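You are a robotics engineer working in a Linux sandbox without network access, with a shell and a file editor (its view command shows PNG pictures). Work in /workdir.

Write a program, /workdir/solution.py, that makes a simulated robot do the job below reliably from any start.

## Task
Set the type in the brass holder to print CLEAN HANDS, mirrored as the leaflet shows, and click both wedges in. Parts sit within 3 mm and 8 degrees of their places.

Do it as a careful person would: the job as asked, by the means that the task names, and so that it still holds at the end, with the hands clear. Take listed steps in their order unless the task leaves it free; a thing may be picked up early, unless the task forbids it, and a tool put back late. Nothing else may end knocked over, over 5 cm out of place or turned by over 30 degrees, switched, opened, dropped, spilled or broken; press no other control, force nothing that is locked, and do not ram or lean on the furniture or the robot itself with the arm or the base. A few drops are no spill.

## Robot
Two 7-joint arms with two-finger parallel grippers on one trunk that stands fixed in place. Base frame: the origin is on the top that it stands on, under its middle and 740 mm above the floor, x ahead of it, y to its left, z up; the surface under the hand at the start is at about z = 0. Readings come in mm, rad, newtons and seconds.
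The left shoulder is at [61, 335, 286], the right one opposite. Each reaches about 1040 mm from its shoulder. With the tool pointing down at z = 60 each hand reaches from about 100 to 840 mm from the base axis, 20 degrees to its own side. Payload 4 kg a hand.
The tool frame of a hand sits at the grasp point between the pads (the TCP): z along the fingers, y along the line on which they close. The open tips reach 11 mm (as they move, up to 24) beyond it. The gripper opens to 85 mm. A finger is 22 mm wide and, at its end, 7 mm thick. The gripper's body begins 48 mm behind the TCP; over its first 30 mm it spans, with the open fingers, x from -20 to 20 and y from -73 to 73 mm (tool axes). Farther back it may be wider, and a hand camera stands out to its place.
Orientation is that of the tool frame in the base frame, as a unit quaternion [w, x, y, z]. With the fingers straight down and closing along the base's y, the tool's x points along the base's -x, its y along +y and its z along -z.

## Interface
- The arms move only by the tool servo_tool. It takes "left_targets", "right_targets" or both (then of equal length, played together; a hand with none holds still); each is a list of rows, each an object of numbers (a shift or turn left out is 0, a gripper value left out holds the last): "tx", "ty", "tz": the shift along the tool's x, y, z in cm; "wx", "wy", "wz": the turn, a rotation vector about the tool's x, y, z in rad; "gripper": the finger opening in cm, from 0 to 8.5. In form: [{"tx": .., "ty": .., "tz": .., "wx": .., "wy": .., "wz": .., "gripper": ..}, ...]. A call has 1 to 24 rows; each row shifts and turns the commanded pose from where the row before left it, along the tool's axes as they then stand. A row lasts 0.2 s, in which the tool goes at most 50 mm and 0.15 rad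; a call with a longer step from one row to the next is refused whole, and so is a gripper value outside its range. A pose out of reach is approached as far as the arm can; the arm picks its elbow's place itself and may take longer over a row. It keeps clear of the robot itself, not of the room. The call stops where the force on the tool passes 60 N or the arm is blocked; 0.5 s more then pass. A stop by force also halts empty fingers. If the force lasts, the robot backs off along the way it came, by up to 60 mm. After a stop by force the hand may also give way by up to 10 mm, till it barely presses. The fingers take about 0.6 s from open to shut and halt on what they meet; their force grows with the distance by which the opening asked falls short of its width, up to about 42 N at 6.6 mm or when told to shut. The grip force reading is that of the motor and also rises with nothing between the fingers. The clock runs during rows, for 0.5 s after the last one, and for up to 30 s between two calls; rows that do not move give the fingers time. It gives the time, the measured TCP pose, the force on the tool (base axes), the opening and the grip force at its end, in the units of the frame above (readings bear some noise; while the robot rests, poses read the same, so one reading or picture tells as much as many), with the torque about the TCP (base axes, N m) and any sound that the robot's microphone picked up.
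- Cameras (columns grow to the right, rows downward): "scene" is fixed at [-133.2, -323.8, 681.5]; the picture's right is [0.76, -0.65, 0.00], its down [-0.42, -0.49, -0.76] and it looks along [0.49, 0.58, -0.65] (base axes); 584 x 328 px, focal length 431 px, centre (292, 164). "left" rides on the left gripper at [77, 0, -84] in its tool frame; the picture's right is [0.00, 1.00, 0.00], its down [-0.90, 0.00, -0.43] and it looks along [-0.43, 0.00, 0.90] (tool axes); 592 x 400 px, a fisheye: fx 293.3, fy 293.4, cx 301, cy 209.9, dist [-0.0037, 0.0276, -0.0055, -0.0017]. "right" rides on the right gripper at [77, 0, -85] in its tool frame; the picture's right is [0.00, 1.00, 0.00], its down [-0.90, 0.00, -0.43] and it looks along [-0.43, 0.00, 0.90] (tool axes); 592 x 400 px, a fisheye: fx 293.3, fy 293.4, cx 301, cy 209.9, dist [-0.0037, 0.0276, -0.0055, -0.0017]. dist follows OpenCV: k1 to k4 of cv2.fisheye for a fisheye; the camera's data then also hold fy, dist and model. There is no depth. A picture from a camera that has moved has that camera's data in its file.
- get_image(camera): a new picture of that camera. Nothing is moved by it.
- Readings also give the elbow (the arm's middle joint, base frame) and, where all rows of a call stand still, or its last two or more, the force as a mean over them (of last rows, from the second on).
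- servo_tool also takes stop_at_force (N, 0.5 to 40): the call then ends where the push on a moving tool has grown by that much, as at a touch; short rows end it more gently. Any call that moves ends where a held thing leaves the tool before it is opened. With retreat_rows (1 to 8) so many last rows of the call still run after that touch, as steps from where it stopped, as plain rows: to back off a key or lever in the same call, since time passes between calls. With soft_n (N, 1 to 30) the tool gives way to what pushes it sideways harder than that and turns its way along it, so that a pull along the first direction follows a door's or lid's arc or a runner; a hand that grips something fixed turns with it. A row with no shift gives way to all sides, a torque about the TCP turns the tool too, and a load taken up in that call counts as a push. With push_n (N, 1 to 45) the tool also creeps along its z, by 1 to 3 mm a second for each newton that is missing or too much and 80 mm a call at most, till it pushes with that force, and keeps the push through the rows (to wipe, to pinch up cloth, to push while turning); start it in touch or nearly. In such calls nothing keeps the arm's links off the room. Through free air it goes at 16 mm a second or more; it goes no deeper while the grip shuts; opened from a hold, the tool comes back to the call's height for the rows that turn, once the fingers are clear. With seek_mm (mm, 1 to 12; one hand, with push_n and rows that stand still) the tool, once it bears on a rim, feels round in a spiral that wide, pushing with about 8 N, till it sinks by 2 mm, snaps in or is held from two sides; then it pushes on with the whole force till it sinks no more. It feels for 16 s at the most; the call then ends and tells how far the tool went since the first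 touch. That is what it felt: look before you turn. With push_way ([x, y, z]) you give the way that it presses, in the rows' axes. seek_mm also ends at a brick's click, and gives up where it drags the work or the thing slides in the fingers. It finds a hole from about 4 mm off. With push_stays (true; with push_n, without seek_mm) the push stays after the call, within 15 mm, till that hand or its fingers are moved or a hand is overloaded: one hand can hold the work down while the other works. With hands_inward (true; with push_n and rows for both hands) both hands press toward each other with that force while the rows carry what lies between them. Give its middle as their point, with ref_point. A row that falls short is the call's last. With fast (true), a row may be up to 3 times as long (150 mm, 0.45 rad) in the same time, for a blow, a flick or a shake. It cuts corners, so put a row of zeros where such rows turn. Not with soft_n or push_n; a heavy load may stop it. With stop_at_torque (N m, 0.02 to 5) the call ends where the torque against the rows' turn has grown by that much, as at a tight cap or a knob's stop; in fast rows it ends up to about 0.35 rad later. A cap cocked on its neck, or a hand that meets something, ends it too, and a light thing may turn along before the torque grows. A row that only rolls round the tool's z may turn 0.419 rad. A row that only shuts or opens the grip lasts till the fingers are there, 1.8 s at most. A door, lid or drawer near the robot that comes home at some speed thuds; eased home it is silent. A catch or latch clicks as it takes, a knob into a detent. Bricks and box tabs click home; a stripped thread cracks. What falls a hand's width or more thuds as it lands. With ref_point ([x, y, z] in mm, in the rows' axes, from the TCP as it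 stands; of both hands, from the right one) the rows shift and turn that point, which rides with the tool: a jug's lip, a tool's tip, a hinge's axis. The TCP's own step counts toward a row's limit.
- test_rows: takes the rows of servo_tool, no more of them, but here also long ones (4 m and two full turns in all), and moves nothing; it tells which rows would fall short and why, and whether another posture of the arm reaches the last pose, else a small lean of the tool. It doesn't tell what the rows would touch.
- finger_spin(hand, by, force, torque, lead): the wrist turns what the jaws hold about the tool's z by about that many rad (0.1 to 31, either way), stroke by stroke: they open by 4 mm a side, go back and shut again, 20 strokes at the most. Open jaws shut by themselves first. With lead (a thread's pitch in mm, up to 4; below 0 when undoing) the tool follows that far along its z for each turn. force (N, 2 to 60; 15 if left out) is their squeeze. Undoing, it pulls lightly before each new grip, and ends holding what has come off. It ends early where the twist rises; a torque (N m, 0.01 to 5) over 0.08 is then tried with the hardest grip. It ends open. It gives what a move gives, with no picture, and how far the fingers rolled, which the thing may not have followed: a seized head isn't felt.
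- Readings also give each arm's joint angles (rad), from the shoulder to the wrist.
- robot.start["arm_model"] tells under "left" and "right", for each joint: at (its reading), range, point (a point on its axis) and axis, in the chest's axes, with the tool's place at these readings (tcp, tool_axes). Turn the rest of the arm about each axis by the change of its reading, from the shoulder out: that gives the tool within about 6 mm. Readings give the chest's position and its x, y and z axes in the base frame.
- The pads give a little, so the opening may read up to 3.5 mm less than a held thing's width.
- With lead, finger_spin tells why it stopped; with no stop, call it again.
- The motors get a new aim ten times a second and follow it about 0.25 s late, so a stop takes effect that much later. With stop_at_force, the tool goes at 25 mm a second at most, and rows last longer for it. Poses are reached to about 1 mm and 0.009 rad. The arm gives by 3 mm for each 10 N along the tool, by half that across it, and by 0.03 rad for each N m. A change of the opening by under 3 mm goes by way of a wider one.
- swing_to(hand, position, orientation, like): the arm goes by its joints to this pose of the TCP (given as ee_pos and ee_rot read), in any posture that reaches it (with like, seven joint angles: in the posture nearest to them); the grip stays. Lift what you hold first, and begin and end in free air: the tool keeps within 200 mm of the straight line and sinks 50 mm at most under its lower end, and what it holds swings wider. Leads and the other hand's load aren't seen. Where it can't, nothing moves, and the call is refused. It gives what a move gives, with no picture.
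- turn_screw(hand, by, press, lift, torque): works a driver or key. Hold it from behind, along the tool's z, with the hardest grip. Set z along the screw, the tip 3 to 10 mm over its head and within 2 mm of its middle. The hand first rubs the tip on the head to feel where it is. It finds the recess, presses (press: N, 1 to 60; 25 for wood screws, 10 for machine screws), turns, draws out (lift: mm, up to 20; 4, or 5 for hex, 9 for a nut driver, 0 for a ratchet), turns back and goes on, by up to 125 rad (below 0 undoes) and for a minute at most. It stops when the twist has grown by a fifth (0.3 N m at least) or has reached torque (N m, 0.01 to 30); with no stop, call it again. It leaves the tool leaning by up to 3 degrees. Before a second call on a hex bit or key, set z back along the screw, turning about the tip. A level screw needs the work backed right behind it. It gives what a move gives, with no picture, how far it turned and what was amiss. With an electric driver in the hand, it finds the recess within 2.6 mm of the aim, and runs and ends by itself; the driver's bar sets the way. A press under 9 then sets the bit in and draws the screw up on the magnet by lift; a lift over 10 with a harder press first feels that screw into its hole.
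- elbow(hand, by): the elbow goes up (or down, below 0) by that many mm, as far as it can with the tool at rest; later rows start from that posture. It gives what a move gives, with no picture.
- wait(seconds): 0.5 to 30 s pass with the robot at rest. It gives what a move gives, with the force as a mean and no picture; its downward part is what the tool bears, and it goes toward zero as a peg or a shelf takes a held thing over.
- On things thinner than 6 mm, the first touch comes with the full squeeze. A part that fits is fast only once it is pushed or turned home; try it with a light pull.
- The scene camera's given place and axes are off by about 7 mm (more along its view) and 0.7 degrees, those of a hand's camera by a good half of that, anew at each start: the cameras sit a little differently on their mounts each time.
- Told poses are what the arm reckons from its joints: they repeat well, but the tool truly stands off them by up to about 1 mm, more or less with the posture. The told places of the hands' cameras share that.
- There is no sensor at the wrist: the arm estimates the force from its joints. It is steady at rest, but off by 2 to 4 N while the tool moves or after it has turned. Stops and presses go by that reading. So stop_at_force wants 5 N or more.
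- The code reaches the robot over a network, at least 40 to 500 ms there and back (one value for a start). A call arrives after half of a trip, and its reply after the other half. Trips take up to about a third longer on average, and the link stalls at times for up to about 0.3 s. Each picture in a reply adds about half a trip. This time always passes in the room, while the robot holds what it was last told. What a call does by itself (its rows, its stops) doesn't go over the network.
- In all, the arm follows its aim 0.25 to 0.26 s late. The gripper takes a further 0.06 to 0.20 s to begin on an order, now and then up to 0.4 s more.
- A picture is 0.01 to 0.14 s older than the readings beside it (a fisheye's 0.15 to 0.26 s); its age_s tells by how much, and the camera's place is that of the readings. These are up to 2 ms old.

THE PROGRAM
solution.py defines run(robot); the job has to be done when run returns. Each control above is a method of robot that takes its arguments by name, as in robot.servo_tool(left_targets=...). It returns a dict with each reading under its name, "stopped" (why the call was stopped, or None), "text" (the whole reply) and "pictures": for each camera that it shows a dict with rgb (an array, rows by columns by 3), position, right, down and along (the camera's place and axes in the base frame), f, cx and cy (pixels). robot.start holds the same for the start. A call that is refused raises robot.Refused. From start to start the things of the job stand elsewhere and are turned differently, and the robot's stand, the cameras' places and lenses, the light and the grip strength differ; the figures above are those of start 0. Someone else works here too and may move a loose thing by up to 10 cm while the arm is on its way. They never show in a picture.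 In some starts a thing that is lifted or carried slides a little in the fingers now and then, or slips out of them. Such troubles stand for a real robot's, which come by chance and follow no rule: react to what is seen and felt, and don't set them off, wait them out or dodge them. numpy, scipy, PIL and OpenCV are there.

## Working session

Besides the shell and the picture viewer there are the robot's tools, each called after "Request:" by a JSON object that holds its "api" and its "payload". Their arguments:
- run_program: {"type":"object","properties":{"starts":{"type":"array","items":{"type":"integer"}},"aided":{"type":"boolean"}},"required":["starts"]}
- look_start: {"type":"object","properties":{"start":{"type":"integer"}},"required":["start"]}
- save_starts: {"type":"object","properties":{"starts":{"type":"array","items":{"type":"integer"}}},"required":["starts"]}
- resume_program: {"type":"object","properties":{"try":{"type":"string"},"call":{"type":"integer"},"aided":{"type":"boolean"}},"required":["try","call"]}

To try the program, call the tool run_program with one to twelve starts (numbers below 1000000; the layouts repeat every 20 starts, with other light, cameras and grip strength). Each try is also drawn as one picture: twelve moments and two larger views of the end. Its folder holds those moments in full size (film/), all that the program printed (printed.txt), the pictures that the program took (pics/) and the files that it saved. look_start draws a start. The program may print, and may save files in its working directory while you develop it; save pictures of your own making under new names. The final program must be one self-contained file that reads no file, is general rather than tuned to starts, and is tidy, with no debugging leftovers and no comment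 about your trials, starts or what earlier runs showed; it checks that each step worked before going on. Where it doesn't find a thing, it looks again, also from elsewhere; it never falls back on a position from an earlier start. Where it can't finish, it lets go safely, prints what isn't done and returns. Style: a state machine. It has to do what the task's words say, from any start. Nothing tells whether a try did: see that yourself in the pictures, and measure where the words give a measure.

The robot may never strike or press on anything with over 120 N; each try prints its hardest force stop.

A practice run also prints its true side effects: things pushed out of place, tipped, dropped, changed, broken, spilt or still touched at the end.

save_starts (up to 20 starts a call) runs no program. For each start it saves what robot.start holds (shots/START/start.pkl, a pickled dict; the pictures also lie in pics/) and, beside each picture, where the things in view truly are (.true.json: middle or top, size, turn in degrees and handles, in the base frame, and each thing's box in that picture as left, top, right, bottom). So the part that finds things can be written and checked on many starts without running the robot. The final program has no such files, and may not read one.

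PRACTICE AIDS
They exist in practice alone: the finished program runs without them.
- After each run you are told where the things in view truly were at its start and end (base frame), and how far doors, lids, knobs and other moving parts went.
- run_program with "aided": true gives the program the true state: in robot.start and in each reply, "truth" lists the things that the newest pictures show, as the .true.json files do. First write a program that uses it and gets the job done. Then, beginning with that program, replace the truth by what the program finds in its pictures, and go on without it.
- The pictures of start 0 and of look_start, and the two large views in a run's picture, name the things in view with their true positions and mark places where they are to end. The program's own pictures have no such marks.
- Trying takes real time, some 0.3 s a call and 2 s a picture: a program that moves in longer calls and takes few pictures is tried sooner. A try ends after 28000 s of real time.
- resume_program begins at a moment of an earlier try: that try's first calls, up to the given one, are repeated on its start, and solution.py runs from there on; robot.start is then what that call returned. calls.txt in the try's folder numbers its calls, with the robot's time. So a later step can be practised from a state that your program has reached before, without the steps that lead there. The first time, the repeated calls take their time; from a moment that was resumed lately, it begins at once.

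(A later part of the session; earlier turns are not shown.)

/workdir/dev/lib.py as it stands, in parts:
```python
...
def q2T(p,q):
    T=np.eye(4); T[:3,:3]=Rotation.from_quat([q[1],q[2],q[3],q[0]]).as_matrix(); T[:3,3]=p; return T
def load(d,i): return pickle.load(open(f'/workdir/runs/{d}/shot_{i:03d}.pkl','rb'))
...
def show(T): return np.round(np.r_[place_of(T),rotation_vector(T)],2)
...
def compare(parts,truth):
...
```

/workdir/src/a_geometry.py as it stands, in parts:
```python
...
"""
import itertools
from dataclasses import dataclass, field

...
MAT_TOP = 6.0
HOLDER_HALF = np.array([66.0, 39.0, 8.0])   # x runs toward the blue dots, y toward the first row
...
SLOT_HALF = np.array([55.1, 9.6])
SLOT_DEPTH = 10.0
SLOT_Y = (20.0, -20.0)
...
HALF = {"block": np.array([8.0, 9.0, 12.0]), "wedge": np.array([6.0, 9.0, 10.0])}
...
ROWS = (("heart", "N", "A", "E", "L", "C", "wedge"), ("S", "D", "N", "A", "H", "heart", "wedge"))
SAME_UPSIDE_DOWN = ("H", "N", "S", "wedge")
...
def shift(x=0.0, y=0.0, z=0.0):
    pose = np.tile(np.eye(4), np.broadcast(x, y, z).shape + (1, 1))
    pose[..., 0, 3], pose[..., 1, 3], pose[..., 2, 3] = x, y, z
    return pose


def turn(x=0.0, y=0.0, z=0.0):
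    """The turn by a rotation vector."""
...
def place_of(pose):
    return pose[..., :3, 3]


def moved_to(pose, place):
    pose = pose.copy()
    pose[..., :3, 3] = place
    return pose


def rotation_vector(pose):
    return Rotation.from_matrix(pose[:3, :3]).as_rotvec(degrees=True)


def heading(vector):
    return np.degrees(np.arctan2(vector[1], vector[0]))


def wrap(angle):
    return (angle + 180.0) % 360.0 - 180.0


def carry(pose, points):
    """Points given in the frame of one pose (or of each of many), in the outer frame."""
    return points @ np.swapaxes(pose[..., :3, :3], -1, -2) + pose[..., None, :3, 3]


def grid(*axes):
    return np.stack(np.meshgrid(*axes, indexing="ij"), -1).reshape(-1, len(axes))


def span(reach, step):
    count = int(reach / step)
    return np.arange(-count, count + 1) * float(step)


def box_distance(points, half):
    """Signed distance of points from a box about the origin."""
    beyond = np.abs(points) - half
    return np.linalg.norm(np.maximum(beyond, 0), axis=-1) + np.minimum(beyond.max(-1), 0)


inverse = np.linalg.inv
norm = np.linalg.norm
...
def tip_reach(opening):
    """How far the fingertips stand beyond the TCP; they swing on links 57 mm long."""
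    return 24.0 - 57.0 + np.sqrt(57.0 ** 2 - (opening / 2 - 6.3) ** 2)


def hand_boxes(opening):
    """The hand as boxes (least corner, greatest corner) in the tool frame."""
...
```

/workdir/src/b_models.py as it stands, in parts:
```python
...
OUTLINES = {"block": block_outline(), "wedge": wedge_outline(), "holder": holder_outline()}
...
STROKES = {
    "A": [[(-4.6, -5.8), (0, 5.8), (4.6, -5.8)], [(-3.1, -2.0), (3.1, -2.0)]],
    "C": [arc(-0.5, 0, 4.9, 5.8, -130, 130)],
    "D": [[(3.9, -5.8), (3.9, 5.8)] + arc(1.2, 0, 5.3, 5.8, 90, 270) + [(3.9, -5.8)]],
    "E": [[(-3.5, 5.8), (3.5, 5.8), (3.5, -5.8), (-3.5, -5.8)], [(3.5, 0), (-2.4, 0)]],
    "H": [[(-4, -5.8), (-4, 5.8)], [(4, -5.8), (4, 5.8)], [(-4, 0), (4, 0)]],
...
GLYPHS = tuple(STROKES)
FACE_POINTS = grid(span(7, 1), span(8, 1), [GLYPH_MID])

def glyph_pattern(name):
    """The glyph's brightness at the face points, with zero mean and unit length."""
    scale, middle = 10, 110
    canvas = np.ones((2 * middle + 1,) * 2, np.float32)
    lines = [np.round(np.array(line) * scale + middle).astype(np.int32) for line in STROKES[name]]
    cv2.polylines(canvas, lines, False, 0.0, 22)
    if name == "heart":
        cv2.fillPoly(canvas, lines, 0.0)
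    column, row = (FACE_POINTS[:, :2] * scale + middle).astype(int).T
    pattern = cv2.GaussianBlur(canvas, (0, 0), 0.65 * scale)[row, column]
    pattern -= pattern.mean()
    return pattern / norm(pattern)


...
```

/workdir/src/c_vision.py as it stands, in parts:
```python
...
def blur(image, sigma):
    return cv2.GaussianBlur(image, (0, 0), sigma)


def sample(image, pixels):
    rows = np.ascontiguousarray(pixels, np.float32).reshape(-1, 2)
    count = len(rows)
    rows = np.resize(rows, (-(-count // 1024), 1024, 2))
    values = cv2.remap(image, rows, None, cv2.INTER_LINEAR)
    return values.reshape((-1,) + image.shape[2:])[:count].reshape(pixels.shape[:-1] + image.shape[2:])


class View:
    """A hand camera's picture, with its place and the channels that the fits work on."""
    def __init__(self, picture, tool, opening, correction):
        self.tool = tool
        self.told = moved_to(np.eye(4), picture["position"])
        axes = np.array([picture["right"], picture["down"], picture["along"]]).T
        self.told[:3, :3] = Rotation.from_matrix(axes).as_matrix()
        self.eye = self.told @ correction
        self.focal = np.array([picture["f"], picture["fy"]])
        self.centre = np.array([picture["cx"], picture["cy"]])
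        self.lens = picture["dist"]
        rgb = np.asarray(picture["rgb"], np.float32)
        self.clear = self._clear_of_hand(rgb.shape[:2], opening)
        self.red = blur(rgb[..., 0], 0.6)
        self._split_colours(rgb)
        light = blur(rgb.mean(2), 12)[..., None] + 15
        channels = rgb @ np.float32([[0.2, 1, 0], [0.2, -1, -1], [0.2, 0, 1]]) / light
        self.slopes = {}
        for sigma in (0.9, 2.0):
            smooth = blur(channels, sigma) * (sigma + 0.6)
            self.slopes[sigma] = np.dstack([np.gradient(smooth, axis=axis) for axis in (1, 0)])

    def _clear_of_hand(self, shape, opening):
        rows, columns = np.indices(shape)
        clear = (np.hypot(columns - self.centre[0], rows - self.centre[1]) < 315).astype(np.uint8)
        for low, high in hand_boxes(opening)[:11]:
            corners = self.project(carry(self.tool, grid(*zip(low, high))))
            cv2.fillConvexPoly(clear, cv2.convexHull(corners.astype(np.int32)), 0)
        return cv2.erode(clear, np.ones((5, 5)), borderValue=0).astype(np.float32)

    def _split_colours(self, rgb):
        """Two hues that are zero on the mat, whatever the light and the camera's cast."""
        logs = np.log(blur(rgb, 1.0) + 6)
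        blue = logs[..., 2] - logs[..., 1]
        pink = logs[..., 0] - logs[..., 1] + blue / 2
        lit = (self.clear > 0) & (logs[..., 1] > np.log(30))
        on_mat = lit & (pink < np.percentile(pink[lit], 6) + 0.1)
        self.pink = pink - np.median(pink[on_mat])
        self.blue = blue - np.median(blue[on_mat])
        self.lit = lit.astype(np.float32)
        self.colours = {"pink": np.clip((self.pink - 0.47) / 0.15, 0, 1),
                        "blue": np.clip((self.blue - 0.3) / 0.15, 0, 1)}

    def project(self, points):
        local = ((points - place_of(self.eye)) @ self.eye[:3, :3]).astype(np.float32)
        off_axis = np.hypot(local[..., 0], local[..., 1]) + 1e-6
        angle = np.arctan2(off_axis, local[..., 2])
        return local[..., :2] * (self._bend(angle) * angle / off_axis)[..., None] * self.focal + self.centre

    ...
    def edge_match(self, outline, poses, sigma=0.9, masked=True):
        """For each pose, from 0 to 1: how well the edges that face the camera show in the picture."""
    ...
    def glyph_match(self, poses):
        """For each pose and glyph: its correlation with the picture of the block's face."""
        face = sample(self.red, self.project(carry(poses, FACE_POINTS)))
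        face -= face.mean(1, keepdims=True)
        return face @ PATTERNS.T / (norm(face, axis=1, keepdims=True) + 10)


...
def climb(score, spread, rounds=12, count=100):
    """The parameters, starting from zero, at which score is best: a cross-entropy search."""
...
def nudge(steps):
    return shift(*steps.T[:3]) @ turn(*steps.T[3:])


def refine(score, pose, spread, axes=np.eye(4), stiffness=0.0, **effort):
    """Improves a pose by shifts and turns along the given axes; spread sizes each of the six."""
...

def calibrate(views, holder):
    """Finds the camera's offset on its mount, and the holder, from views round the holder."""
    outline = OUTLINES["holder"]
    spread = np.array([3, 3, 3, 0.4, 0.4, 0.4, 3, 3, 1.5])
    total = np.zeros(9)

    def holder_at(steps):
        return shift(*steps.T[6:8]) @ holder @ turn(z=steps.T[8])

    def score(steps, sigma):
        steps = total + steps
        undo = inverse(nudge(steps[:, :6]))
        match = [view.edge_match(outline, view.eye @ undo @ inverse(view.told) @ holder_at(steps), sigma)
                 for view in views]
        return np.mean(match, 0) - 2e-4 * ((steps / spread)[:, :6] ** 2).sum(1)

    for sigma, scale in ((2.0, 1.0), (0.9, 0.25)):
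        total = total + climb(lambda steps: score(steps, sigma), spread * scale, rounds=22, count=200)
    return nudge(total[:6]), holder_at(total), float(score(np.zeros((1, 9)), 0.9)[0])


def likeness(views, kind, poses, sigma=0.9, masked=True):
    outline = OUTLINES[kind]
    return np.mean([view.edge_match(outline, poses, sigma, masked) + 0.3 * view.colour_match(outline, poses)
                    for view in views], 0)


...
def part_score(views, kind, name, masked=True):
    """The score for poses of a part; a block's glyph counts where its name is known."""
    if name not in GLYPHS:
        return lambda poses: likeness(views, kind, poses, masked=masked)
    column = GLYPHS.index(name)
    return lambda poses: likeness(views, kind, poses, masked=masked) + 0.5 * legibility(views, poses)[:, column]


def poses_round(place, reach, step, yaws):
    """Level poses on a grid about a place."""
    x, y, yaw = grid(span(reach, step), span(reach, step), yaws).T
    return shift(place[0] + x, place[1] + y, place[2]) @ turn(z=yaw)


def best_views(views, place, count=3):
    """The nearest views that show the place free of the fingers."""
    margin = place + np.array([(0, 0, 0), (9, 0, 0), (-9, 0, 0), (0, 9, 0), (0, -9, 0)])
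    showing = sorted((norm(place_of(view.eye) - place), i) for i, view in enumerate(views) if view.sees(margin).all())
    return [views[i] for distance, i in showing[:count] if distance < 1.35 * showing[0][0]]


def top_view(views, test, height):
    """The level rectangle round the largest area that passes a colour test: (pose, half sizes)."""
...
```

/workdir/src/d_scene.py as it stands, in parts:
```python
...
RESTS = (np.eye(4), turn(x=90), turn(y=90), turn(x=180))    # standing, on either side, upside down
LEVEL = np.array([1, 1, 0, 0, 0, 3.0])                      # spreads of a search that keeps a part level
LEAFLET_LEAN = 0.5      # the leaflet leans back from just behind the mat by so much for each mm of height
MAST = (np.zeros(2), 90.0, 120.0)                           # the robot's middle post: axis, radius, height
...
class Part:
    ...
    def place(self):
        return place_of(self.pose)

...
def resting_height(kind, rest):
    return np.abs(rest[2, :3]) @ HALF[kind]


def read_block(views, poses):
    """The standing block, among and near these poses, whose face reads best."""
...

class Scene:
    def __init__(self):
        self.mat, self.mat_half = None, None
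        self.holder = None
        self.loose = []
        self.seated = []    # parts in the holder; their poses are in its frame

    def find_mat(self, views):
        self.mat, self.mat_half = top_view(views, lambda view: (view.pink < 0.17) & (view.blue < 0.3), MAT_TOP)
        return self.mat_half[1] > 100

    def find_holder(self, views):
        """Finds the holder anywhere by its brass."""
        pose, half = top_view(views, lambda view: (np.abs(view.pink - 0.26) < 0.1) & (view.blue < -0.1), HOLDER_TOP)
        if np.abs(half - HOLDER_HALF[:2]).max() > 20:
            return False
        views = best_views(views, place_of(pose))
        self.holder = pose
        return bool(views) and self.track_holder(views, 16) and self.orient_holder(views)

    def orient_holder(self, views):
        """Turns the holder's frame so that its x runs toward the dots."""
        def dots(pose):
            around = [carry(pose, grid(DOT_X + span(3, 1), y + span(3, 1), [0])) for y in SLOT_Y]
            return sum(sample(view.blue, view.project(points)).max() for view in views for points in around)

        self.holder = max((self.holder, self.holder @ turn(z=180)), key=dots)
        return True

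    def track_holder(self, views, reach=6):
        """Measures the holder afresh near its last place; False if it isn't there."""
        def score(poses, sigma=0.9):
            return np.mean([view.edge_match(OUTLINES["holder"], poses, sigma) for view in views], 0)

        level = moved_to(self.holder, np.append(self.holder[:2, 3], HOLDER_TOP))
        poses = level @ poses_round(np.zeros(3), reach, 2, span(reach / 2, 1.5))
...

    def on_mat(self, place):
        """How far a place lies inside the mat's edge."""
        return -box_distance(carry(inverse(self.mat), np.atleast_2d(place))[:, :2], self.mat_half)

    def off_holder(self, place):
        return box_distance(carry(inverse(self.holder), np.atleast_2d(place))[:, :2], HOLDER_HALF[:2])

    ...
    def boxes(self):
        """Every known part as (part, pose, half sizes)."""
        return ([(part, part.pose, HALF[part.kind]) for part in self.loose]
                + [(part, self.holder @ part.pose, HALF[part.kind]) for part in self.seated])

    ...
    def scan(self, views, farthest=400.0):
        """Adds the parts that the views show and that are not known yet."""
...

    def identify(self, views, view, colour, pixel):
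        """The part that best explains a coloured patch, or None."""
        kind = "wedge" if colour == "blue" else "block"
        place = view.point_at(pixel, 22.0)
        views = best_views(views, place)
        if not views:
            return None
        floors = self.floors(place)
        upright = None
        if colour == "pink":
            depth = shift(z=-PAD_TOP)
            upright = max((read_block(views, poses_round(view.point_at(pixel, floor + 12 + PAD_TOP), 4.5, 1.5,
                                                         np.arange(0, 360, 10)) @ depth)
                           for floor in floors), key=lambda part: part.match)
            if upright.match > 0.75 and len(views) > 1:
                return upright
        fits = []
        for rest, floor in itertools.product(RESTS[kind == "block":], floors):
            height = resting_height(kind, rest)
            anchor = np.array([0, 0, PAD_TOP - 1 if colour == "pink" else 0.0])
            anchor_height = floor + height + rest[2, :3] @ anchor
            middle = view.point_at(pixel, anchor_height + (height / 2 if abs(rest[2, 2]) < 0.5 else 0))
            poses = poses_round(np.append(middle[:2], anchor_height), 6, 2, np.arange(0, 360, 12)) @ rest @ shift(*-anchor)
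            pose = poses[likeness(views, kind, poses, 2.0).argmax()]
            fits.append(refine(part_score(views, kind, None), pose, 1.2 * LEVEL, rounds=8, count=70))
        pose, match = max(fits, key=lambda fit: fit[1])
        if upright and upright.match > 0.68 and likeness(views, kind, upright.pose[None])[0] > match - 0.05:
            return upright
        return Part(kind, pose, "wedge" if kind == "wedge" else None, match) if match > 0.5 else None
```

```bash
cd /workdir; python3 - <<'E'
s=open('src/b_models.py').read()
a=s.index('def glyph_pattern')
s=s[:a]+'''def glyph_pattern(name, softness):
    """The face's brightness at the face points, with zero mean and unit length."""
    scale, middle = 10, 140
    canvas = np.full((2 * middle + 1,) * 2, OUTSIDE, np.float32)
    cv2.rectangle(canvas, *(np.array([-PAD_HALF, PAD_HALF]) * scale + middle).astype(int).tolist(), 1.0, -1)
    lines = [np.round(np.array(line) * scale + middle).astype(np.int32) for line in STROKES[name]]
    cv2.polylines(canvas, lines, False, 0.0, 22)
    if name == "heart":
        cv2.fillPoly(canvas, lines, 0.0)
    column, row = (FACE_POINTS[:, :2] * scale + middle).astype(int).T
    pattern = cv2.GaussianBlur(canvas, (0, 0), softness * scale)[row, column]
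    pattern -= pattern.mean()
    return pattern / norm(pattern)


OUTSIDE = 0.35
PATTERNS = {softness: np.array([glyph_pattern(name, softness) for name in GLYPHS]) for softness in (0.6, 0.9, 1.2)}
'''
open('src/b_models.py','w').write(s)
s=open('src/c_vision.py').read()
s=s.replace('''        return face @ PATTERNS.T /''','''        pixel_size = norm(place_of(poses[0]) - place_of(self.eye)) / self.focal[0]
        patterns = PATTERNS[min(PATTERNS, key=lambda softness: abs(softness - 1.4 * pixel_size))]
        return face @ patterns.T /''')
a=s.index('def calibrate'); b=s.index('def likeness')
s=s[:a]+'''def fit_holder(views, guess, reach, rise=0):
    """The holder within reach of a guess (and within rise of its height): (pose, match)."""
    def score(poses, sigma=0.9):
        return np.mean([view.edge_match(OUTLINES["holder"], poses, sigma) for view in views], 0)

    level = moved_to(guess, np.append(guess[:2, 3], HOLDER_TOP))
    layers = [level @ poses_round((0, 0, z), reach, 2.5, [yaw]) for z, yaw in grid(span(rise, 5), span(reach / 3, 2))]
    pose = np.concatenate(layers)[np.concatenate([score(layer, 2.0) for layer in layers]).argmax()]
    pose, _ = refine(lambda poses: score(poses, 2.0), pose, [1, 1, 0.5 + rise / 6, 0, 0, 1], rounds=6, count=56)
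    return refine(score, pose, [0.5, 0.5, 0.6, 0, 0, 0.4], rounds=8, count=70)


def calibrate(views, guess):
    """From views round the holder: the camera's offset on its mount, the holder's pose, and the match."""
    seen = [fit_holder([view], guess, 16, 15)[0] for view in views]
    rows = np.vstack([np.hstack([-view.told[:3, :3], np.eye(3)[:, :2]]) for view in views])
    told = np.hstack([place_of(pose) - (0, 0, HOLDER_TOP) for pose in seen])
    rough = least_squares(lambda x: rows @ x - told, np.r_[0, 0, 0, guess[:2, 3]], loss="soft_l1").x
    holder = moved_to(seen[0], np.append(rough[3:], HOLDER_TOP))
    spread = np.array([3, 3, 6, 0.4, 0.4, 0.4, 3, 3, 1.5])
    total = np.r_[rough[:3], np.zeros(6)]

    def holder_at(steps):
        return shift(*steps.T[6:8]) @ holder @ turn(z=steps.T[8])

    def score(steps, sigma):
        steps = total + steps
        undo = inverse(nudge(steps[:, :6]))
        match = [view.edge_match(OUTLINES["holder"], view.eye @ undo @ inverse(view.told) @ holder_at(steps), sigma)
                 for view in views]
        return np.mean(match, 0) - 2e-4 * ((steps / spread)[:, :6] ** 2).sum(1)

    for sigma, scale in ((2.0, 0.5), (0.9, 0.25)):
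        total = total + climb(lambda steps: score(steps, sigma), spread * scale, rounds=20, count=180)
    return nudge(total[:6]), holder_at(total), float(score(np.zeros((1, 9)), 0.9)[0])


'''+s[b:]
open('src/c_vision.py','w').write(s)
s=open('src/d_scene.py').read()
a=s.index('    def find_holder'); b=s.index('    def on_mat')
s=s[:a]+'''    def find_holder(self, views):
        """Finds the holder anywhere, roughly, by its brass."""
        pose, half = top_view(views, lambda view: (np.abs(view.pink - 0.26) < 0.1) & (view.blue < -0.1), HOLDER_TOP)
        found = np.abs(half - HOLDER_HALF[:2]).max() < 20
        if found:
            self.holder = pose
        return found

    def orient_holder(self, views):
        """Turns the holder's frame so that its x runs toward the dots."""
        def dots(pose):
            around = [carry(pose, grid(DOT_X + span(2, 1), y + span(2, 1), [0])) for y in SLOT_Y]
            return sum(sample(view.blue, view.project(points)).mean() for view in views for points in around)

        self.holder = max((self.holder, self.holder @ turn(z=180)), key=dots)

    def track_holder(self, views, reach=6):
        """Measures the holder afresh near its last place; False if it isn't there."""
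        pose, match = fit_holder(views, self.holder, reach)
        if match > 0.5:
            self.holder = pose
        return match > 0.5

'''+s[b:]
open('src/d_scene.py','w').write(s)
E
cd dev; cat > t7.py <<'E'
from lib import *
import lib
C={}
for s in (0,10,14):
    d=f'006_start{s}'; ids=[0,1,2,3,4,5,10,11,12,13]
    S=Scene(); t=time.time(); V=[view(d,i) for i in ids]
    print(S.find_mat(V),show(S.mat),S.mat_half,S.find_holder(V),show(S.holder),time.time()-t)
    for h,cs in (('left',[6,7,8,9]),('right',[14,15,16,17])):
        t=time.time(); W=[view(d,i) for i in cs]; C[s,h],H,q=calibrate(W,S.holder); print(show(C[s,h]),show(H),q,time.time()-t)
    S.holder=H; S.orient_holder([view(d,i,C[s,h]) for i in cs]); print(show(S.holder))
    V=[view(d,i,C[s,load(d,i)['cam']]) for i in ids]; S.find_mat(V)
    T={}
    for v in V:
        for x in v.truth:
            if 'mat' not in x['name'] and 'holder' not in x['name']: T[(x['name'],)+tuple(x['centre'])]=x
    t=time.time(); S.scan(V); print('scan',time.time()-t)
    compare(S.loose,list(T.values()))
pickle.dump(C,open('/tmp/C.pkl','wb'))
E
python3 t7.py; python3 t3.py | cut -c1-110
```

```text
True [361.5 137.5   6.    0.    0.   90. ] [397.5 166.5] True [306. 136.  22.   0.   0.  90.] 0.62591552734375
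[-2.8   2.62 -3.73 -0.12  0.06  0.14] [304.2  135.24  22.     0.     0.    90.11] 0.7615442985072639 2.912712574005127
[-3.63  3.17 -5.12  0.21  0.22  0.18] [302.71 134.61  22.     0.     0.    89.86] 0.7481578793419529 2.920959949493408
[302.71 134.61  22.    -0.    -0.   -90.14]
scan 3.0884037017822266
       Y Y [398.   4.  18.] [-0.2  0.4  0. ] 0.4 0 0.87
       wedge wedge [254. -82.  16.] [-0.7  0.9  0. ] -0.3 0 0.82
       S S [234. 190.  18.] [0.1 0.7 0. ] -1.3 0 0.88
       A A [416.  58.  18.] [0.1 0.9 0. ] 0.9 0 0.84
       wedge wedge [459. 197.  16.] [0.2 0.4 0. ] -0.5 0 0.86
       C C [228. 399.  18.] [-0.3  0.3  0. ] -0.3 0 0.9
       N N [232. 100.  18.] [0.3 0.2 0. ] -0.1 0 0.88
       N N [418. -84.  18.] [-0.5  0.8  0. ] -0.1 0 0.82
       E E [411. 377.  18.] [0.2 0.6 0. ] 0.2 0 0.84
       A A [392. 265.  18.] [-0.1  0.3  0. ] 0.1 0 0.87
       H H [173.  50.  12.] [-0.2  0.5  0. ] -0.3 0 0.9
       L L [368. 158.  18.] [-0.   0.7  0. ] -0.9 0 0.89
       D D [170. 183.  12.] [0.3 1.  0. ] -1.3 0 0.92
       heart heart [500.  -5.  18.] [0.6 0.5 0. ] 0.9 0 0.87
       T T [341. 265.  18.] [ 0.2  0.9 -0. ] 0.6 0 0.9
       None heart [169.   6.   9.] [-0.9  0.2  0. ] lying 90 0.55
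True [306. -17.   6.   0.   0.  90.] [398.99993896 170.99996948] True [252. -17.  22.   0.   0.  90.] 0.5835328102111816
[ 1.55 -1.41  2.88 -0.06  0.09  0.23] [252.68 -15.88  22.     0.     0.    89.74] 0.7392218905445608 2.975227117538452
[ 2.46 -2.88 -1.58 -0.08 -0.23 -0.3 ] [253.61 -16.88  22.     0.     0.    90.2 ] 0.7580193794221067 2.479604482650757
[253.61 -16.88  22.     0.     0.   -89.8 ]
scan 5.540535926818848
       E E [411. 122.  18.] [-1.6 -0.6  0. ] -0.3 0 0.85
       Y Y [ 347. -147.   18.] [-1.3 -0.8  0. ] -0.4 0 0.89
       wedge wedge [208. 206.  16.] [-1.3 -0.   0. ] 1.1 0 0.84
       A A [367. 232.  18.] [-1.3 -0.4  0. ] -0.4 0 0.74
       D D [423. 202.  18.] [-1.1 -0.4  0. ] -0.7 0 0.88
       H H [ 422. -178.   18.] [-0.8 -1.2  0. ] 0.5 0 0.85
       L L [376. -82.  18.] [-1.1 -0.7  0. ] -0.6 0 0.9
       N N [453. -36.  18.] [-1.2 -0.8  0. ] 1.5 0 0.71
       heart heart [387.  46.  18.] [-1.2 -0.3 -0. ] -0.1 0 0.9
       C C [246. 246.  18.] [-1.4  0.   0. ] -0.4 0 0.86
       wedge wedge [335. 296.  16.] [-1.9 -0.1  0. ] -1.2 0 0.87
       heart heart [172. -78.  18.] [-2.1 -0.3  0. ] 2.8 0 0.91
       T T [290. 114.  18.] [-1.5 -0.2 -0. ] 0.0 0 0.89
       A A [ 195. -219.   18.] [-0.4 -0.8  0. ] -0.8 0 0.85
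       None N [ 123. -213.    8.] [-0.5 -0.6  0. ] lying 90 0.62
       None S [120.  70.   8.] [-1.9  0.2  0. ] lying 90 0.54
True [307.5  32.5   6.    0.    0.   90. ] [394.49993896 169.49996948] True [252.  34.  22.   0.   0.  90.] 0.6010029315948486
[  3.75   1.76 -13.08  -0.08   0.43   0.07] [253.81  33.79  22.     0.     0.    90.16] 0.7554525573939552 2.674612045288086
[-1.44  0.66 -4.29 -0.11  0.    0.11] [253.53  32.86  22.     0.     0.    89.98] 0.734163091741072 2.426701784133911
[253.53  32.86  22.    -0.    -0.   -90.02]
scan 4.440033197402954
       A A [ 217. -218.   18.] [-0.7  0.2  0. ] -0.4 0 0.9
       Y Y [348. -96.  18.] [-0.2 -0.5  0. ] 1.1 0 0.87
       E E [148.  27.  18.] [ 0.1 -0.6  0. ] -1.0 0 0.87
       heart heart [379. -93.  18.] [-0.  -0.6  0. ] -1.3 0 0.86
       wedge wedge [342. 275.  16.] [-0.3 -0.3  0. ] 0.1 0 0.88
       A A [391.  33.  18.] [ 0.7 -0.1  0. ] -0.1 0 0.75
       wedge wedge [182. 132.  16.] [ 0.  -0.7  0. ] -0.1 0 0.86
       N N [323. -29.  18.] [ 0.1 -0.1  0. ] -1.0 0 0.77
       C C [425. -37.  18.] [0.6 0.2 0. ] -1.4 0 0.78
       H H [436. 151.  18.] [ 0.6 -0.8  0. ] 0.6 0 0.86
       N N [320. 224.  18.] [-0.2 -0.3 -0. ] -0.2 0 0.84
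       D D [338. 113.  18.] [-0.1 -0.3  0. ] 0.0 0 0.76
       heart heart [411.  96.  18.] [ 0.2 -0.4  0. ] 0.9 0 0.92
       T T [291. 164.  18.] [ 0.  -0.5  0. ] -0.2 0 0.87
       L L [143. -74.  18.] [-0.6 -0.6  0. ] 1.2 0 0.85
       None S [ 123. -205.    9.] [-0.9 -0.5  0. ] lying 90 0.66
heart 1 edge [-1.   -0.9  -0.44] 0.69 glyph-edge [-0.11 -0.14  0.79] 0.947 next 0.55
N 1 edge [ 1.2   0.78 -0.02] 0.67 glyph-edge [-0.24  0.09 -0.3 ] 0.929 next 0.82
A 1 edge [-0.93  0.34 -0.45] 0.7 glyph-edge [-0.27  0.2   1.19] 0.959 next 0.41
E 1 edge [-0.67  0.27 -0.39] 0.69 glyph-edge [-0.3   0.27  0.52] 0.921 next 0.64
L 1 edge [-0.78  1.07 -0.41] 0.67 glyph-edge [-0.29 -0.06  0.  ] 0.958 next 0.68
S 1 edge [-0.46  0.9  -1.06] 0.67 glyph-edge [-0.08 -0.1   2.06] 0.918 next 0.6
N 1 edge [ 0.42 -1.22 -0.37] 0.68 glyph-edge [-0.3  -0.13  0.57] 0.924 next 0.78
A 1 edge [-1.15 -0.38  1.12] 0.66 glyph-edge [-0.11 -0.03 -0.92] 0.954 next 0.41
H 1 edge [-0.73  0.87 -1.31] 0.52 glyph-edge [-0.02 -0.12  0.9 ] 0.919 next 0.83
Y 1 edge [-1.04  0.38  0.16] 0.67 glyph-edge [-0.28  0.09  0.  ] 0.934 next 0.64
T 1 edge [-0.9   0.03  0.51] 0.68 glyph-edge [-0.24 -0.09 -0.21] 0.938 next 0.57
D 1 edge [ 0.35 -1.34 -1.54] 0.5 glyph-edge [0.16 0.07 0.15] 0.949 next 0.64
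A 4 edge [-0.77 -0.83  1.29] 0.61 glyph-edge [-0.22 -0.03 -0.76] 0.922 next 0.39
C 3 edge [-0.67  0.92  0.18] 0.61 glyph-edge [ 0.09 -0.16  0.53] 0.916 next 0.61
D 3 edge [0.15 1.29 0.84] 0.62 glyph-edge [-0.06  0.02 -0.34] 0.882 next 0.6
C 3 edge [ 0.43  0.33 -2.02] 0.67 glyph-edge [-0.39 -0.29  1.38] 0.828 next 0.61
D 3 edge [-0.37  1.34  0.59] 0.62 glyph-edge [-0.07 -0.31 -0.61] 0.902 next 0.54
```

```bash
cd /workdir; cat > src/e_arm.py <<'E'


# ---------------------------------------------------------------- the arms

DOWN = turn(y=180)                      # fingers down, closing along y
UPPER_ARM, FOREARM, WRIST_TO_TCP = 421.0, 314.0, 310.0
WRIST_RANGE = (256.0, 715.0)            # the wrist's distance from the shoulder
OPEN, WIDE = 31.0, 85.0


class Setback(Exception):
    """A step did not work out; the state machine looks again and goes on from there."""


def tool_pose(place, yaw, tilt=(0.0, 0.0)):
    return shift(*place) @ turn(*tilt) @ turn(z=yaw) @ DOWN


def yaw_and_tilt(tool):
    axis = np.cross((0, 0, -1), tool[:3, 2])[:2]
    tilt = axis / max(norm(axis), 1e-9) * np.degrees(np.arccos(np.clip(-tool[2, 2], -1, 1)))
    return heading((turn(*-tilt) @ tool @ DOWN)[:3, 0]), tilt


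def rows_between(start, poses, stride):
    """Servo rows that lead through the poses, none longer than stride."""
    rows = []
    for pose in poses:
        way, spin = place_of(pose) - place_of(start), rotation_vector(inverse(start) @ pose)
        count = int(max(1, np.ceil(norm(way) / stride), np.ceil(norm(spin) / (8.3 * max(1, stride / 50)))))
        for i in range(count):
            step = (start @ turn(*spin * i / count))[:3, :3].T @ way / count
            values = np.r_[step / 10, np.radians(spin / count)].tolist()
            rows.append(dict(zip(("tx", "ty", "tz", "wx", "wy", "wz"), values)))
        start = pose
    return rows


class Arm:
    def __init__(self, robot, side):
        self.robot, self.side = robot, side
        self.sign = 1 if side == "left" else -1
        points = np.array(robot.start["arm_model"][side]["point"])
        self.shoulder = robot.start["chest position"] + np.append(points[0, :2], points[1, 2])
        self.home = tool_pose((380, self.sign * 400, 260), -90)
        self.correction = np.eye(4)     # the camera's true place on its mount
        self.sounds = ""
        self.read(robot.start)
        self.aim = self.tool            # the pose that the next rows start from

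    def read(self, reply):
        w, x, y, z = reply[self.side + "_ee_rot"]
        self.tool = shift(*reply[self.side + "_ee_pos"])
        self.tool[:3, :3] = Rotation.from_quat((x, y, z, w)).as_matrix()
        self.opening = reply[self.side + "_width"]
        self.force = np.array(reply[self.side + "_wrist_force"])
        self.joints = np.degrees(reply[self.side + "_joint angles"])
        self.sounds += reply["text"]
        return reply["stopped"]

    def servo(self, rows, **options):
        return self.read(self.robot.servo_tool(**{self.side + "_targets": rows}, **options))

    def follow(self, poses, opening=None, stride=48.0, rest=0, **options):
        """Moves through the poses; gives the reason if the arm was stopped on the way."""
        rows = rows_between(self.aim, poses, stride) + [{"tz": 0.0}] * rest
        if opening is not None and abs(opening - self.opening) > 2:
            rows[0] = dict(rows[0], gripper=opening / 10)
        for first in range(0, len(rows), 24):
            stopped = self.servo(rows[first:first + 24], **options)
            if stopped:
                self.aim = self.tool
                return stopped
        self.aim = poses[-1]
        if norm(place_of(self.tool) - place_of(self.aim)) > 7:
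            self.aim = self.tool
            return "the arm fell short"
        return None

    def move(self, *poses, **options):
        stopped = self.follow(poses, **options)
        if stopped:
            raise Setback(stopped)

    def corrected(self, pose):
        """The aim that brings the tool to a pose nearby, given how far it now stands off its aim."""
        return moved_to(pose @ inverse(self.tool) @ self.aim, place_of(pose) + place_of(self.aim) - place_of(self.tool))

    def grip(self, opening):
        self.servo([{"gripper": opening / 10}])

    def can_follow(self, poses):
        kept = poses[::-1][::-(-len(poses) // 24)][::-1]
        reply = self.robot.test_rows(**{self.side + "_targets": rows_between(self.aim, kept, 4000.0)})
        return "would fall short" not in reply["text"]

    def unfold(self):
        """Swings to the home pose, elbow up, which is the posture that all plans assume."""
        x, y, z, w = Rotation.from_matrix(self.home[:3, :3]).as_quat()
        self.read(self.robot.swing_to(hand=self.side, position=place_of(self.home).tolist(), orientation=[w, x, y, z],
                                      like=[0, 0.3, 0, 1.9, 0, 0.9, -1.57 * self.sign]))
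        self.aim = self.tool

    def look(self):
        picture = self.robot.get_image(camera=self.side)["pictures"][self.side]
        return View(picture, self.tool, self.opening, self.correction)

    def wrist(self, tool):
        return place_of(tool) - WRIST_TO_TCP * tool[:3, 2] - self.shoulder

    def posture(self, tool):
        """The wrist's bend, and its roll from -360 to 0, with the elbow up."""
        wrist = self.wrist(tool)
        distance = norm(wrist)
        along = np.clip((distance ** 2 + UPPER_ARM ** 2 - FOREARM ** 2) / (2 * distance), 0, UPPER_ARM)
        up = np.cross(np.cross(wrist, (0, 0, 1)), wrist)
        forearm = wrist - wrist * along / distance - up / norm(up) * np.sqrt(UPPER_ARM ** 2 - along ** 2)
        forearm = tool[:3, :3].T @ forearm / norm(forearm)
        return np.degrees(np.arccos(forearm[2])), heading(-forearm) % 360 - 360

    def reaches(self, tool):
        wrist = self.wrist(tool)
        if not (WRIST_RANGE[0] < norm(wrist) < WRIST_RANGE[1] and norm(wrist[:2]) > 130 and abs(heading(wrist)) < 115):
            return False
        bend, roll = self.posture(tool)
        return 15 < bend < 110 and -340 < roll < -20

    def sweep(self, start, goal):
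        """Poses from start to goal on a straight line, turning the way that the wrist's roll allows."""
        (yaw, tilt), (last_yaw, last_tilt) = yaw_and_tilt(start), yaw_and_tilt(goal)
        bearing = heading(self.wrist(start))
        swing = heading(self.wrist(goal)) - bearing
        roll = self.posture(goal)[1] - self.posture(start)[1]
        roll += wrap(last_yaw - yaw - swing - roll)
        way = place_of(goal) - place_of(start)
        count = int(max(norm(way) / 44, (abs(roll + swing) + norm(last_tilt - tilt)) / 7.5)) + 1
        poses = []
        for share in np.arange(1, count) / count:
            pose = tool_pose(place_of(start) + share * way, 0, tilt + share * (last_tilt - tilt))
            wrist = self.wrist(pose)
            needed = np.sqrt(max(WRIST_RANGE[0] ** 2 - wrist[2] ** 2, 130.0 ** 2))
            pose[:2, 3] += wrist[:2] * max(0, needed / norm(wrist[:2]) - 1)
            poses.append(pose @ turn(z=-(yaw + heading(wrist) - bearing + share * roll)))
        return poses + [goal]
E
cat > src/f_plan.py <<'E'


# ---------------------------------------------------------------- keeping clear, and choosing grips

CRUISE = 47.0           # nothing on the bench is as high as this
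GRIP_DEPTH = {"block": 11.0, "wedge": 7.5}


@functools.cache
def hand_points(opening):
    clouds = []
    for low, high in hand_boxes(opening):
        counts = np.ceil((high - low) / (5 if high[2] > -10 else 15)).astype(int) + 1
        points = grid(*map(np.linspace, low, high, counts))
        clouds.append(points[((points == low) | (points == high)).any(1)])
    return np.vstack(clouds)


def raised(tool, height):
    return shift(z=height) @ tool


def hover(tool, load=None, spare=0.0):
    """The pose straight over this one in which the hand and its load clear all on the bench."""
    lowest = carry(tool, hand_points(OPEN))[:, 2].min()
    if load is not None:
        lowest = min(lowest, carry(tool @ load, grid(*zip(-HALF["block"], HALF["block"])))[:, 2].min())
    return raised(tool, max(0.0, CRUISE + spare - lowest))


@dataclass
class Plan:
    arm: Arm
    part: Part
    grip: np.ndarray            # the part's pose in the tool frame
    goal: np.ndarray = None     # where it is set down on the mat; None if it goes into the holder
    opening: float = OPEN

    def tool_at(self, part_pose):
        return part_pose @ inverse(self.grip)


class Planner:
    def __init__(self, scene, arms):
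        self.scene, self.arms = scene, arms
        self.barred = []    # (arm, tool pose) that the arm turned out not to reach

    def leaflet_gap(self, points):
        return (self.scene.leaflet_foot + LEAFLET_LEAN * points[:, 2] - points[:, 0]).min()

    def post_gap(self, points):
        """The distance from the robot's middle post and from the arms' pillars."""
        radius = norm(points[:, :2] - MAST[0], axis=1)
        gaps = [np.maximum(radius - MAST[1], points[:, 2] - MAST[2]), radius - 55]
        gaps += [norm(points[:, :2] - arm.shoulder[:2], axis=1) - 55 for arm in self.arms]
        return np.min(gaps)

    def clearance(self, tool, opening, beside=None):
        """The least gap between the hand and all else but the one part."""
        points = carry(tool, hand_points(opening))
        gap = min(self.leaflet_gap(points) - 3, self.post_gap(points) - 3, 12.0)
        low = points[points[:, 2] < CRUISE]
        if len(low):
            floor = np.where(self.scene.on_mat(low) > -4, MAT_TOP, 0.0)
            holder = box_distance(carry(inverse(self.scene.holder), low) + (0, 0, HOLDER_HALF[2]), HOLDER_HALF)
            gap = min(gap, 2 * (low[:, 2] - floor).min(), 2 * holder.min())
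            for part, pose, half in self.scene.boxes():
                if part is not beside and norm(place_of(pose) - place_of(tool)) < 220:
                    gap = min(gap, box_distance(carry(inverse(pose), low), half).min())
        return gap

    def reaches(self, arm, tool):
        barred = any(arm is other and norm(place_of(tool)[:2] - place_of(pose)[:2]) < 12
                     and norm(rotation_vector(inverse(pose) @ tool)) < 12 for other, pose in self.barred)
        return not barred and arm.reaches(tool) and arm.reaches(hover(tool, spare=25))

    def route(self, arm, start, goal, load=None):
        """Poses that lead from start to a goal in free air, over and round all in the way."""
        poses = [hover(start, load)]
        for pose in arm.sweep(poses[0], goal)[:-1]:
            pose = hover(pose, load)
            if self.scene.mat is not None:
                pose[0, 3] -= max(0, 8 - self.leaflet_gap(carry(pose, hand_points(OPEN))))
            for _ in range(20):
                if self.post_gap(carry(pose, hand_points(OPEN))) < 6:
                    pose[0, 3] += 5
            poses.append(pose)
        return poses[int(poses[0][2, 3] - start[2, 3] < 2):] + [goal]

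    def effort(self, arm, start, goal):
        return norm(place_of(goal) - place_of(start)) / 6 + abs(arm.posture(goal)[1] - arm.posture(start)[1]) / 2

    def to_slot(self, part, slot, arms):
        """The best plan that takes a standing part straight into its place, or None."""
        if not (part.standing and part.name):
            return None
        half = HALF[part.kind]
        # The pads stand back from the side that will meet the neighbour in the row.
        reach = shift(12.4 - half[0], 0, half[2] - GRIP_DEPTH[part.kind] + tip_reach(18))
        plans = []
        flips = (0, 180) if part.name in SAME_UPSIDE_DOWN else (0,)
        for arm, flip, yaw, opening in itertools.product(arms, flips, (0, 180), (OPEN, 26.0)):
            turned = Part(part.kind, part.pose @ turn(z=flip), part.name)
            plan = Plan(arm, turned, inverse(reach @ turn(z=yaw) @ DOWN), opening=opening)
            pick, put = plan.tool_at(turned.pose), plan.tool_at(slot)
            if self.reaches(arm, pick) and self.reaches(arm, put) and self.post_gap(carry(put, hand_points(OPEN))) > 0:
                gap = self.clearance(pick, opening, part)
                cost = self.effort(arm, arm.aim, pick) + self.effort(arm, pick, put) - 25 * min(gap, 7) - 8 * opening
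                if gap > 2.5:
                    plans.append((cost, len(plans), plan))
        return min(plans)[-1] if plans else None

    def grips(self, part, pose, arms):
        """All ways to take hold of a part at a pose, the roomiest and least tilted first."""
        found = []
        level_axes = np.argsort(np.abs(pose[2, :3]))[:2]
        for axis, sign, pitch in itertools.product(level_axes, (1, -1), span(50, 10)):
            across = sign * pose[:3, axis]
            ahead = np.cross(across, (0, 0, -1))
            frame = moved_to(np.eye(4), place_of(pose))
            frame[:3, :3] = np.array([ahead / norm(ahead), across, np.cross(ahead / norm(ahead), across)]).T
            frame = frame @ turn(y=pitch)
            width = 2 * HALF[part.kind][axis]
            for depth, aside, spare in itertools.product((1, -2, -5), (0, 5, -5), (13, 8)):
                tool = frame @ shift(aside, 0, depth - tip_reach(width))
                able = [arm for arm in arms if arm.reaches(tool)]
                gap = self.clearance(tool, width + spare, part) if able else 0
                if gap > 3:
                    cost = abs(pitch) / 4 + abs(aside) - depth - spare - 3 * min(gap, 7) + 60 * abs(across[2])
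                    found += [(cost + self.effort(arm, arm.aim, tool) / 40,
                               Plan(arm, part, inverse(tool) @ pose, opening=width + spare))
                              for arm in able if self.reaches(arm, tool)]
        return [plan for _, plan in sorted(found, key=lambda entry: entry[0])]

    def free_spots(self, part):
        """Roomy places on the mat from which a part is easily taken to the holder, the nearest first."""
        scene = self.scene
        spots = carry(scene.mat, grid(span(scene.mat_half[0], 20), span(scene.mat_half[1], 20), [0]))
        room = np.minimum.reduce([scene.on_mat(spots) + 10, scene.off_holder(spots), scene.leaflet_foot - spots[:, 0] - 20]
                                 + [norm(spots[:, :2] - other.place[:2], axis=1) - 8
                                    for other in scene.loose if other is not part])
        handy = np.zeros(len(spots), bool)
        for arm in self.arms:
            distance = norm(np.vstack([spots, place_of(scene.holder)])[:, :2] - arm.shoulder[:2], axis=1)
            easy = (distance > 290) & (distance < 660)
            handy |= easy[:-1] & easy[-1]
        cost = norm(spots - part.place, axis=1) - 4 * np.minimum(room, 60)
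        return [spots[i] for i in np.argsort(cost) if handy[i] and room[i] > 36]

    def set_down(self, plan, rest, spots):
        """Completes a plan with a free spot and a yaw at which the part can be set down in that rest."""
        arm, start = plan.arm, plan.tool_at(plan.part.pose)
        for spot in spots:
            goals = raised(poses_round(spot, 0, 1, np.arange(0, 360, 20)) @ rest, resting_height(plan.part.kind, rest))
            goals = [goal for goal in goals if arm.reaches(plan.tool_at(goal))]
            for goal in sorted(goals, key=lambda goal: self.effort(arm, start, plan.tool_at(goal))):
                tool = plan.tool_at(goal)
                if self.clearance(tool, plan.opening, plan.part) > 4 and self.reaches(arm, tool):
                    return replace(plan, goal=goal)
        return None

    def to_mat(self, part, arms):
        """A plan that sets the part down on a free spot, as near to upright as one move can get it."""
        spots = self.free_spots(part)[:60:3]
        grips = self.grips(part, part.pose, arms)
        for rest in (RESTS[0], RESTS[1], RESTS[2], inverse(RESTS[1]), inverse(RESTS[2]), RESTS[3]):
            tilts = [plan.tool_at(rest)[2, 1:3] for plan in grips]
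            suited = [plan for plan, (across, along) in zip(grips, tilts) if abs(across) < 0.1 and along < -0.62]
            suited = [plan for plan in suited if carry(plan.tool_at(rest), hand_points(plan.opening))[:, 2].min()
                      > 2.1 - resting_height(part.kind, rest)]
            for plan in suited[:12]:
                plan = self.set_down(plan, rest, spots)
                if plan:
                    return plan
        return None

    def viewpoints(self, arm, place, height, count):
        """Up to count poses, from well apart, in which the arm's camera sees the place."""
        usable = []
        for yaw in np.arange(0, 360, 30):
            for back, lean in itertools.product((10, 45), ((0, 0), (0, 15), (0, -15), (15, 0), (-15, 0))):
                tool = hover(tool_pose(np.append(place[:2], 20), yaw, lean) @ shift(-back, 0, -height))
                if self.reaches(arm, tool) and self.clearance(tool, OPEN) > 6:
                    usable.append((arm.posture(tool)[1], tool))
                    break
        now = arm.posture(arm.aim)[1]
        chosen = []
        for roll, tool in sorted(usable, key=lambda entry: abs(entry[0] - now)):
            if all(abs(wrap(roll - other)) > 80 for other, _ in chosen):
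                chosen.append((roll, tool))
        chosen = sorted(chosen[:count], key=lambda entry: entry[0])
        if chosen and abs(chosen[-1][0] - now) < abs(chosen[0][0] - now):
            chosen.reverse()
        return [tool for _, tool in chosen]
E
cat > src/g_job.py <<'E'


# ---------------------------------------------------------------- the job

@dataclass
class Seat:
    name: str
    pose: np.ndarray    # in the holder's frame, with the row pushed up to the plain end

    @property
    def kind(self):
        return "wedge" if self.name == "wedge" else "block"


def seats():
    pitch = 2 * HALF["block"][0]
    for names, y in zip(ROWS, SLOT_Y):
        for i, name in enumerate(names[:-1]):
            yield Seat(name, shift(-SLOT_HALF[0] + (i + 0.5) * pitch, y, HALF["block"][2] - SLOT_DEPTH))
        yield Seat("wedge", shift(pitch * len(names[:-1]) / 2, y, HALF["wedge"][2] - SLOT_DEPTH))


class Job:
    """A state machine: each state is a method that gives the next state."""

    def __init__(self, robot):
        self.robot = robot
        self.arms = [Arm(robot, "left"), Arm(robot, "right")]
        self.arm = self.arms[0]     # the one at work; the other waits at home
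        self.scene = Scene()
        self.planner = Planner(self.scene, self.arms)
        self.seats = list(seats())
        self.part = None            # the part being fetched
        self.plan = None
        self.holding = False
        self.searches = 0

    def run(self):
        state = self.begin
        while state:
            try:
                state = state()
            except Setback as setback:
                print("Setback:", setback)
                return

    # ------------------------------------------------------------ helpers

    @property
    def seat(self):
        return self.seats[len(self.scene.seated)]

    @property
    def slot(self):
        return self.scene.holder @ self.seat.pose

    def use(self, arm):
        if arm is not self.arm:
            self.travel(self.arm.home)
            self.arm = arm

    def travel(self, goal, **options):
        arm = self.arm
        poses = self.planner.route(arm, arm.aim, goal, self.plan.grip if self.holding else None)
        if not arm.can_follow(poses):
            self.planner.barred.append((arm, goal))
            raise Setback("a pose is out of reach")
        arm.move(*poses, **options)

    def look_from(self, tool, opening=None):
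        self.travel(tool, opening=opening, rest=1)
        return self.arm.look()

    def look_round(self, place, height, count):
        return [self.look_from(tool, None if self.holding else OPEN)
                for tool in self.planner.viewpoints(self.arm, place, height, count)]

    def sweep_bench(self, offset):
        views = []
        for arm, ys in zip(self.arms, ((460, 310, 160), (10, -140, -290))):
            self.use(arm)
            for i, y in enumerate(ys):
                for x in (410, 240)[::1 - 2 * (i % 2)]:
                    views.append((arm, self.look_from(tool_pose((x, y - 60 + offset, 175), -90), WIDE)))
        return views

    # ------------------------------------------------------------ states

    def begin(self):
        for arm in self.arms:
            arm.unfold()
        return self.survey

    def survey(self):
        taken = self.sweep_bench(0)
        views = [view for _, view in taken]
        if not (self.scene.find_mat(views) and self.scene.find_holder(views)):
            raise Setback("the holder is not to be seen")
        for arm in self.arms[::-1]:
            self.use(arm)
            self.calibrate_camera()
        for arm, view in taken:
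            view.correct(arm.correction)
        self.scene.find_mat(views)
        self.scene.scan(views)
        return self.choose

    def calibrate_camera(self):
        scene, arm = self.scene, self.arm
        middle = np.append(scene.holder[:2, 3], 80)
        views = []
        for yaw, aside in ((-90, (0, 30)), (-180, (25, -25)), (-180, (25, 25)), (-270, (0, -30))):
            tools = [tool_pose(middle + (*aside, 0), yaw, lean) @ shift(-77)
                     for lean in ((0, 0), (0, 10), (10 * arm.sign, 10), (15 * arm.sign, 20))]
            views += [self.look_from(tool, WIDE) for tool in [t for t in tools if arm.reaches(t)][:1]]
        correction, holder, match = calibrate(views, scene.holder)
        if match < 0.55:
            raise Setback("the holder is not where it was seen")
        arm.correction, scene.holder = correction, holder
        for view in views:
            view.correct(correction)
        scene.orient_holder(views)

    def choose(self):
        """Picks the part to fetch next."""
        if len(self.scene.seated) == len(self.seats):
            return self.finish
        loose = self.scene.loose
        named = [part for part in loose if part.name == self.seat.name]
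        unread = [part for part in loose if part.name is None]
        if not named + unread:
            raise Setback("missing " + self.seat.name)
        self.part = min(named or unread, key=lambda part: (part.failures, not part.standing,
                                                            norm(part.place - place_of(self.arm.aim))))
        self.plan = self.planner.to_slot(self.part, self.slot, self.arms)
        return self.approach if self.plan else self.examine

    def approach(self):
        """Looks at a standing part from over its grip, and aims the grip by that picture."""
        part, plan = self.part, self.plan
        self.use(plan.arm)
        view = self.look_from(hover(plan.tool_at(plan.part.pose), spare=6), OPEN)
        if not self.scene.remeasure(part, view):
            self.scene.loose.remove(part)
            self.scene.scan(self.look_round(part.place, 130, 2))
            return self.choose
        self.scene.scan([view], 200)
        self.plan = self.planner.to_slot(part, self.slot, [self.arm]) if part.name == self.seat.name else None
        return self.grasp if self.plan else self.choose

    def examine(self):
        """Looks from several sides at a part that can't go straight into the holder."""
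        scene, part = self.scene, self.part
        plan = self.planner.to_mat(part, self.arms)
        self.use(plan.arm if plan else min(self.arms, key=lambda arm: abs(norm(part.place - arm.shoulder) - 520)))
        views = self.look_round(part.place, 55, 3)
        scene.loose.remove(part)
        scene.scan(views, 220)
        found = min(scene.loose, key=lambda other: norm(other.place - part.place))
        if norm(found.place - part.place) > 20:
            return self.choose
        found.closely_seen, found.failures = True, part.failures
        if found.name not in (None, self.seat.name) or self.planner.to_slot(found, self.slot, self.arms):
            return self.choose
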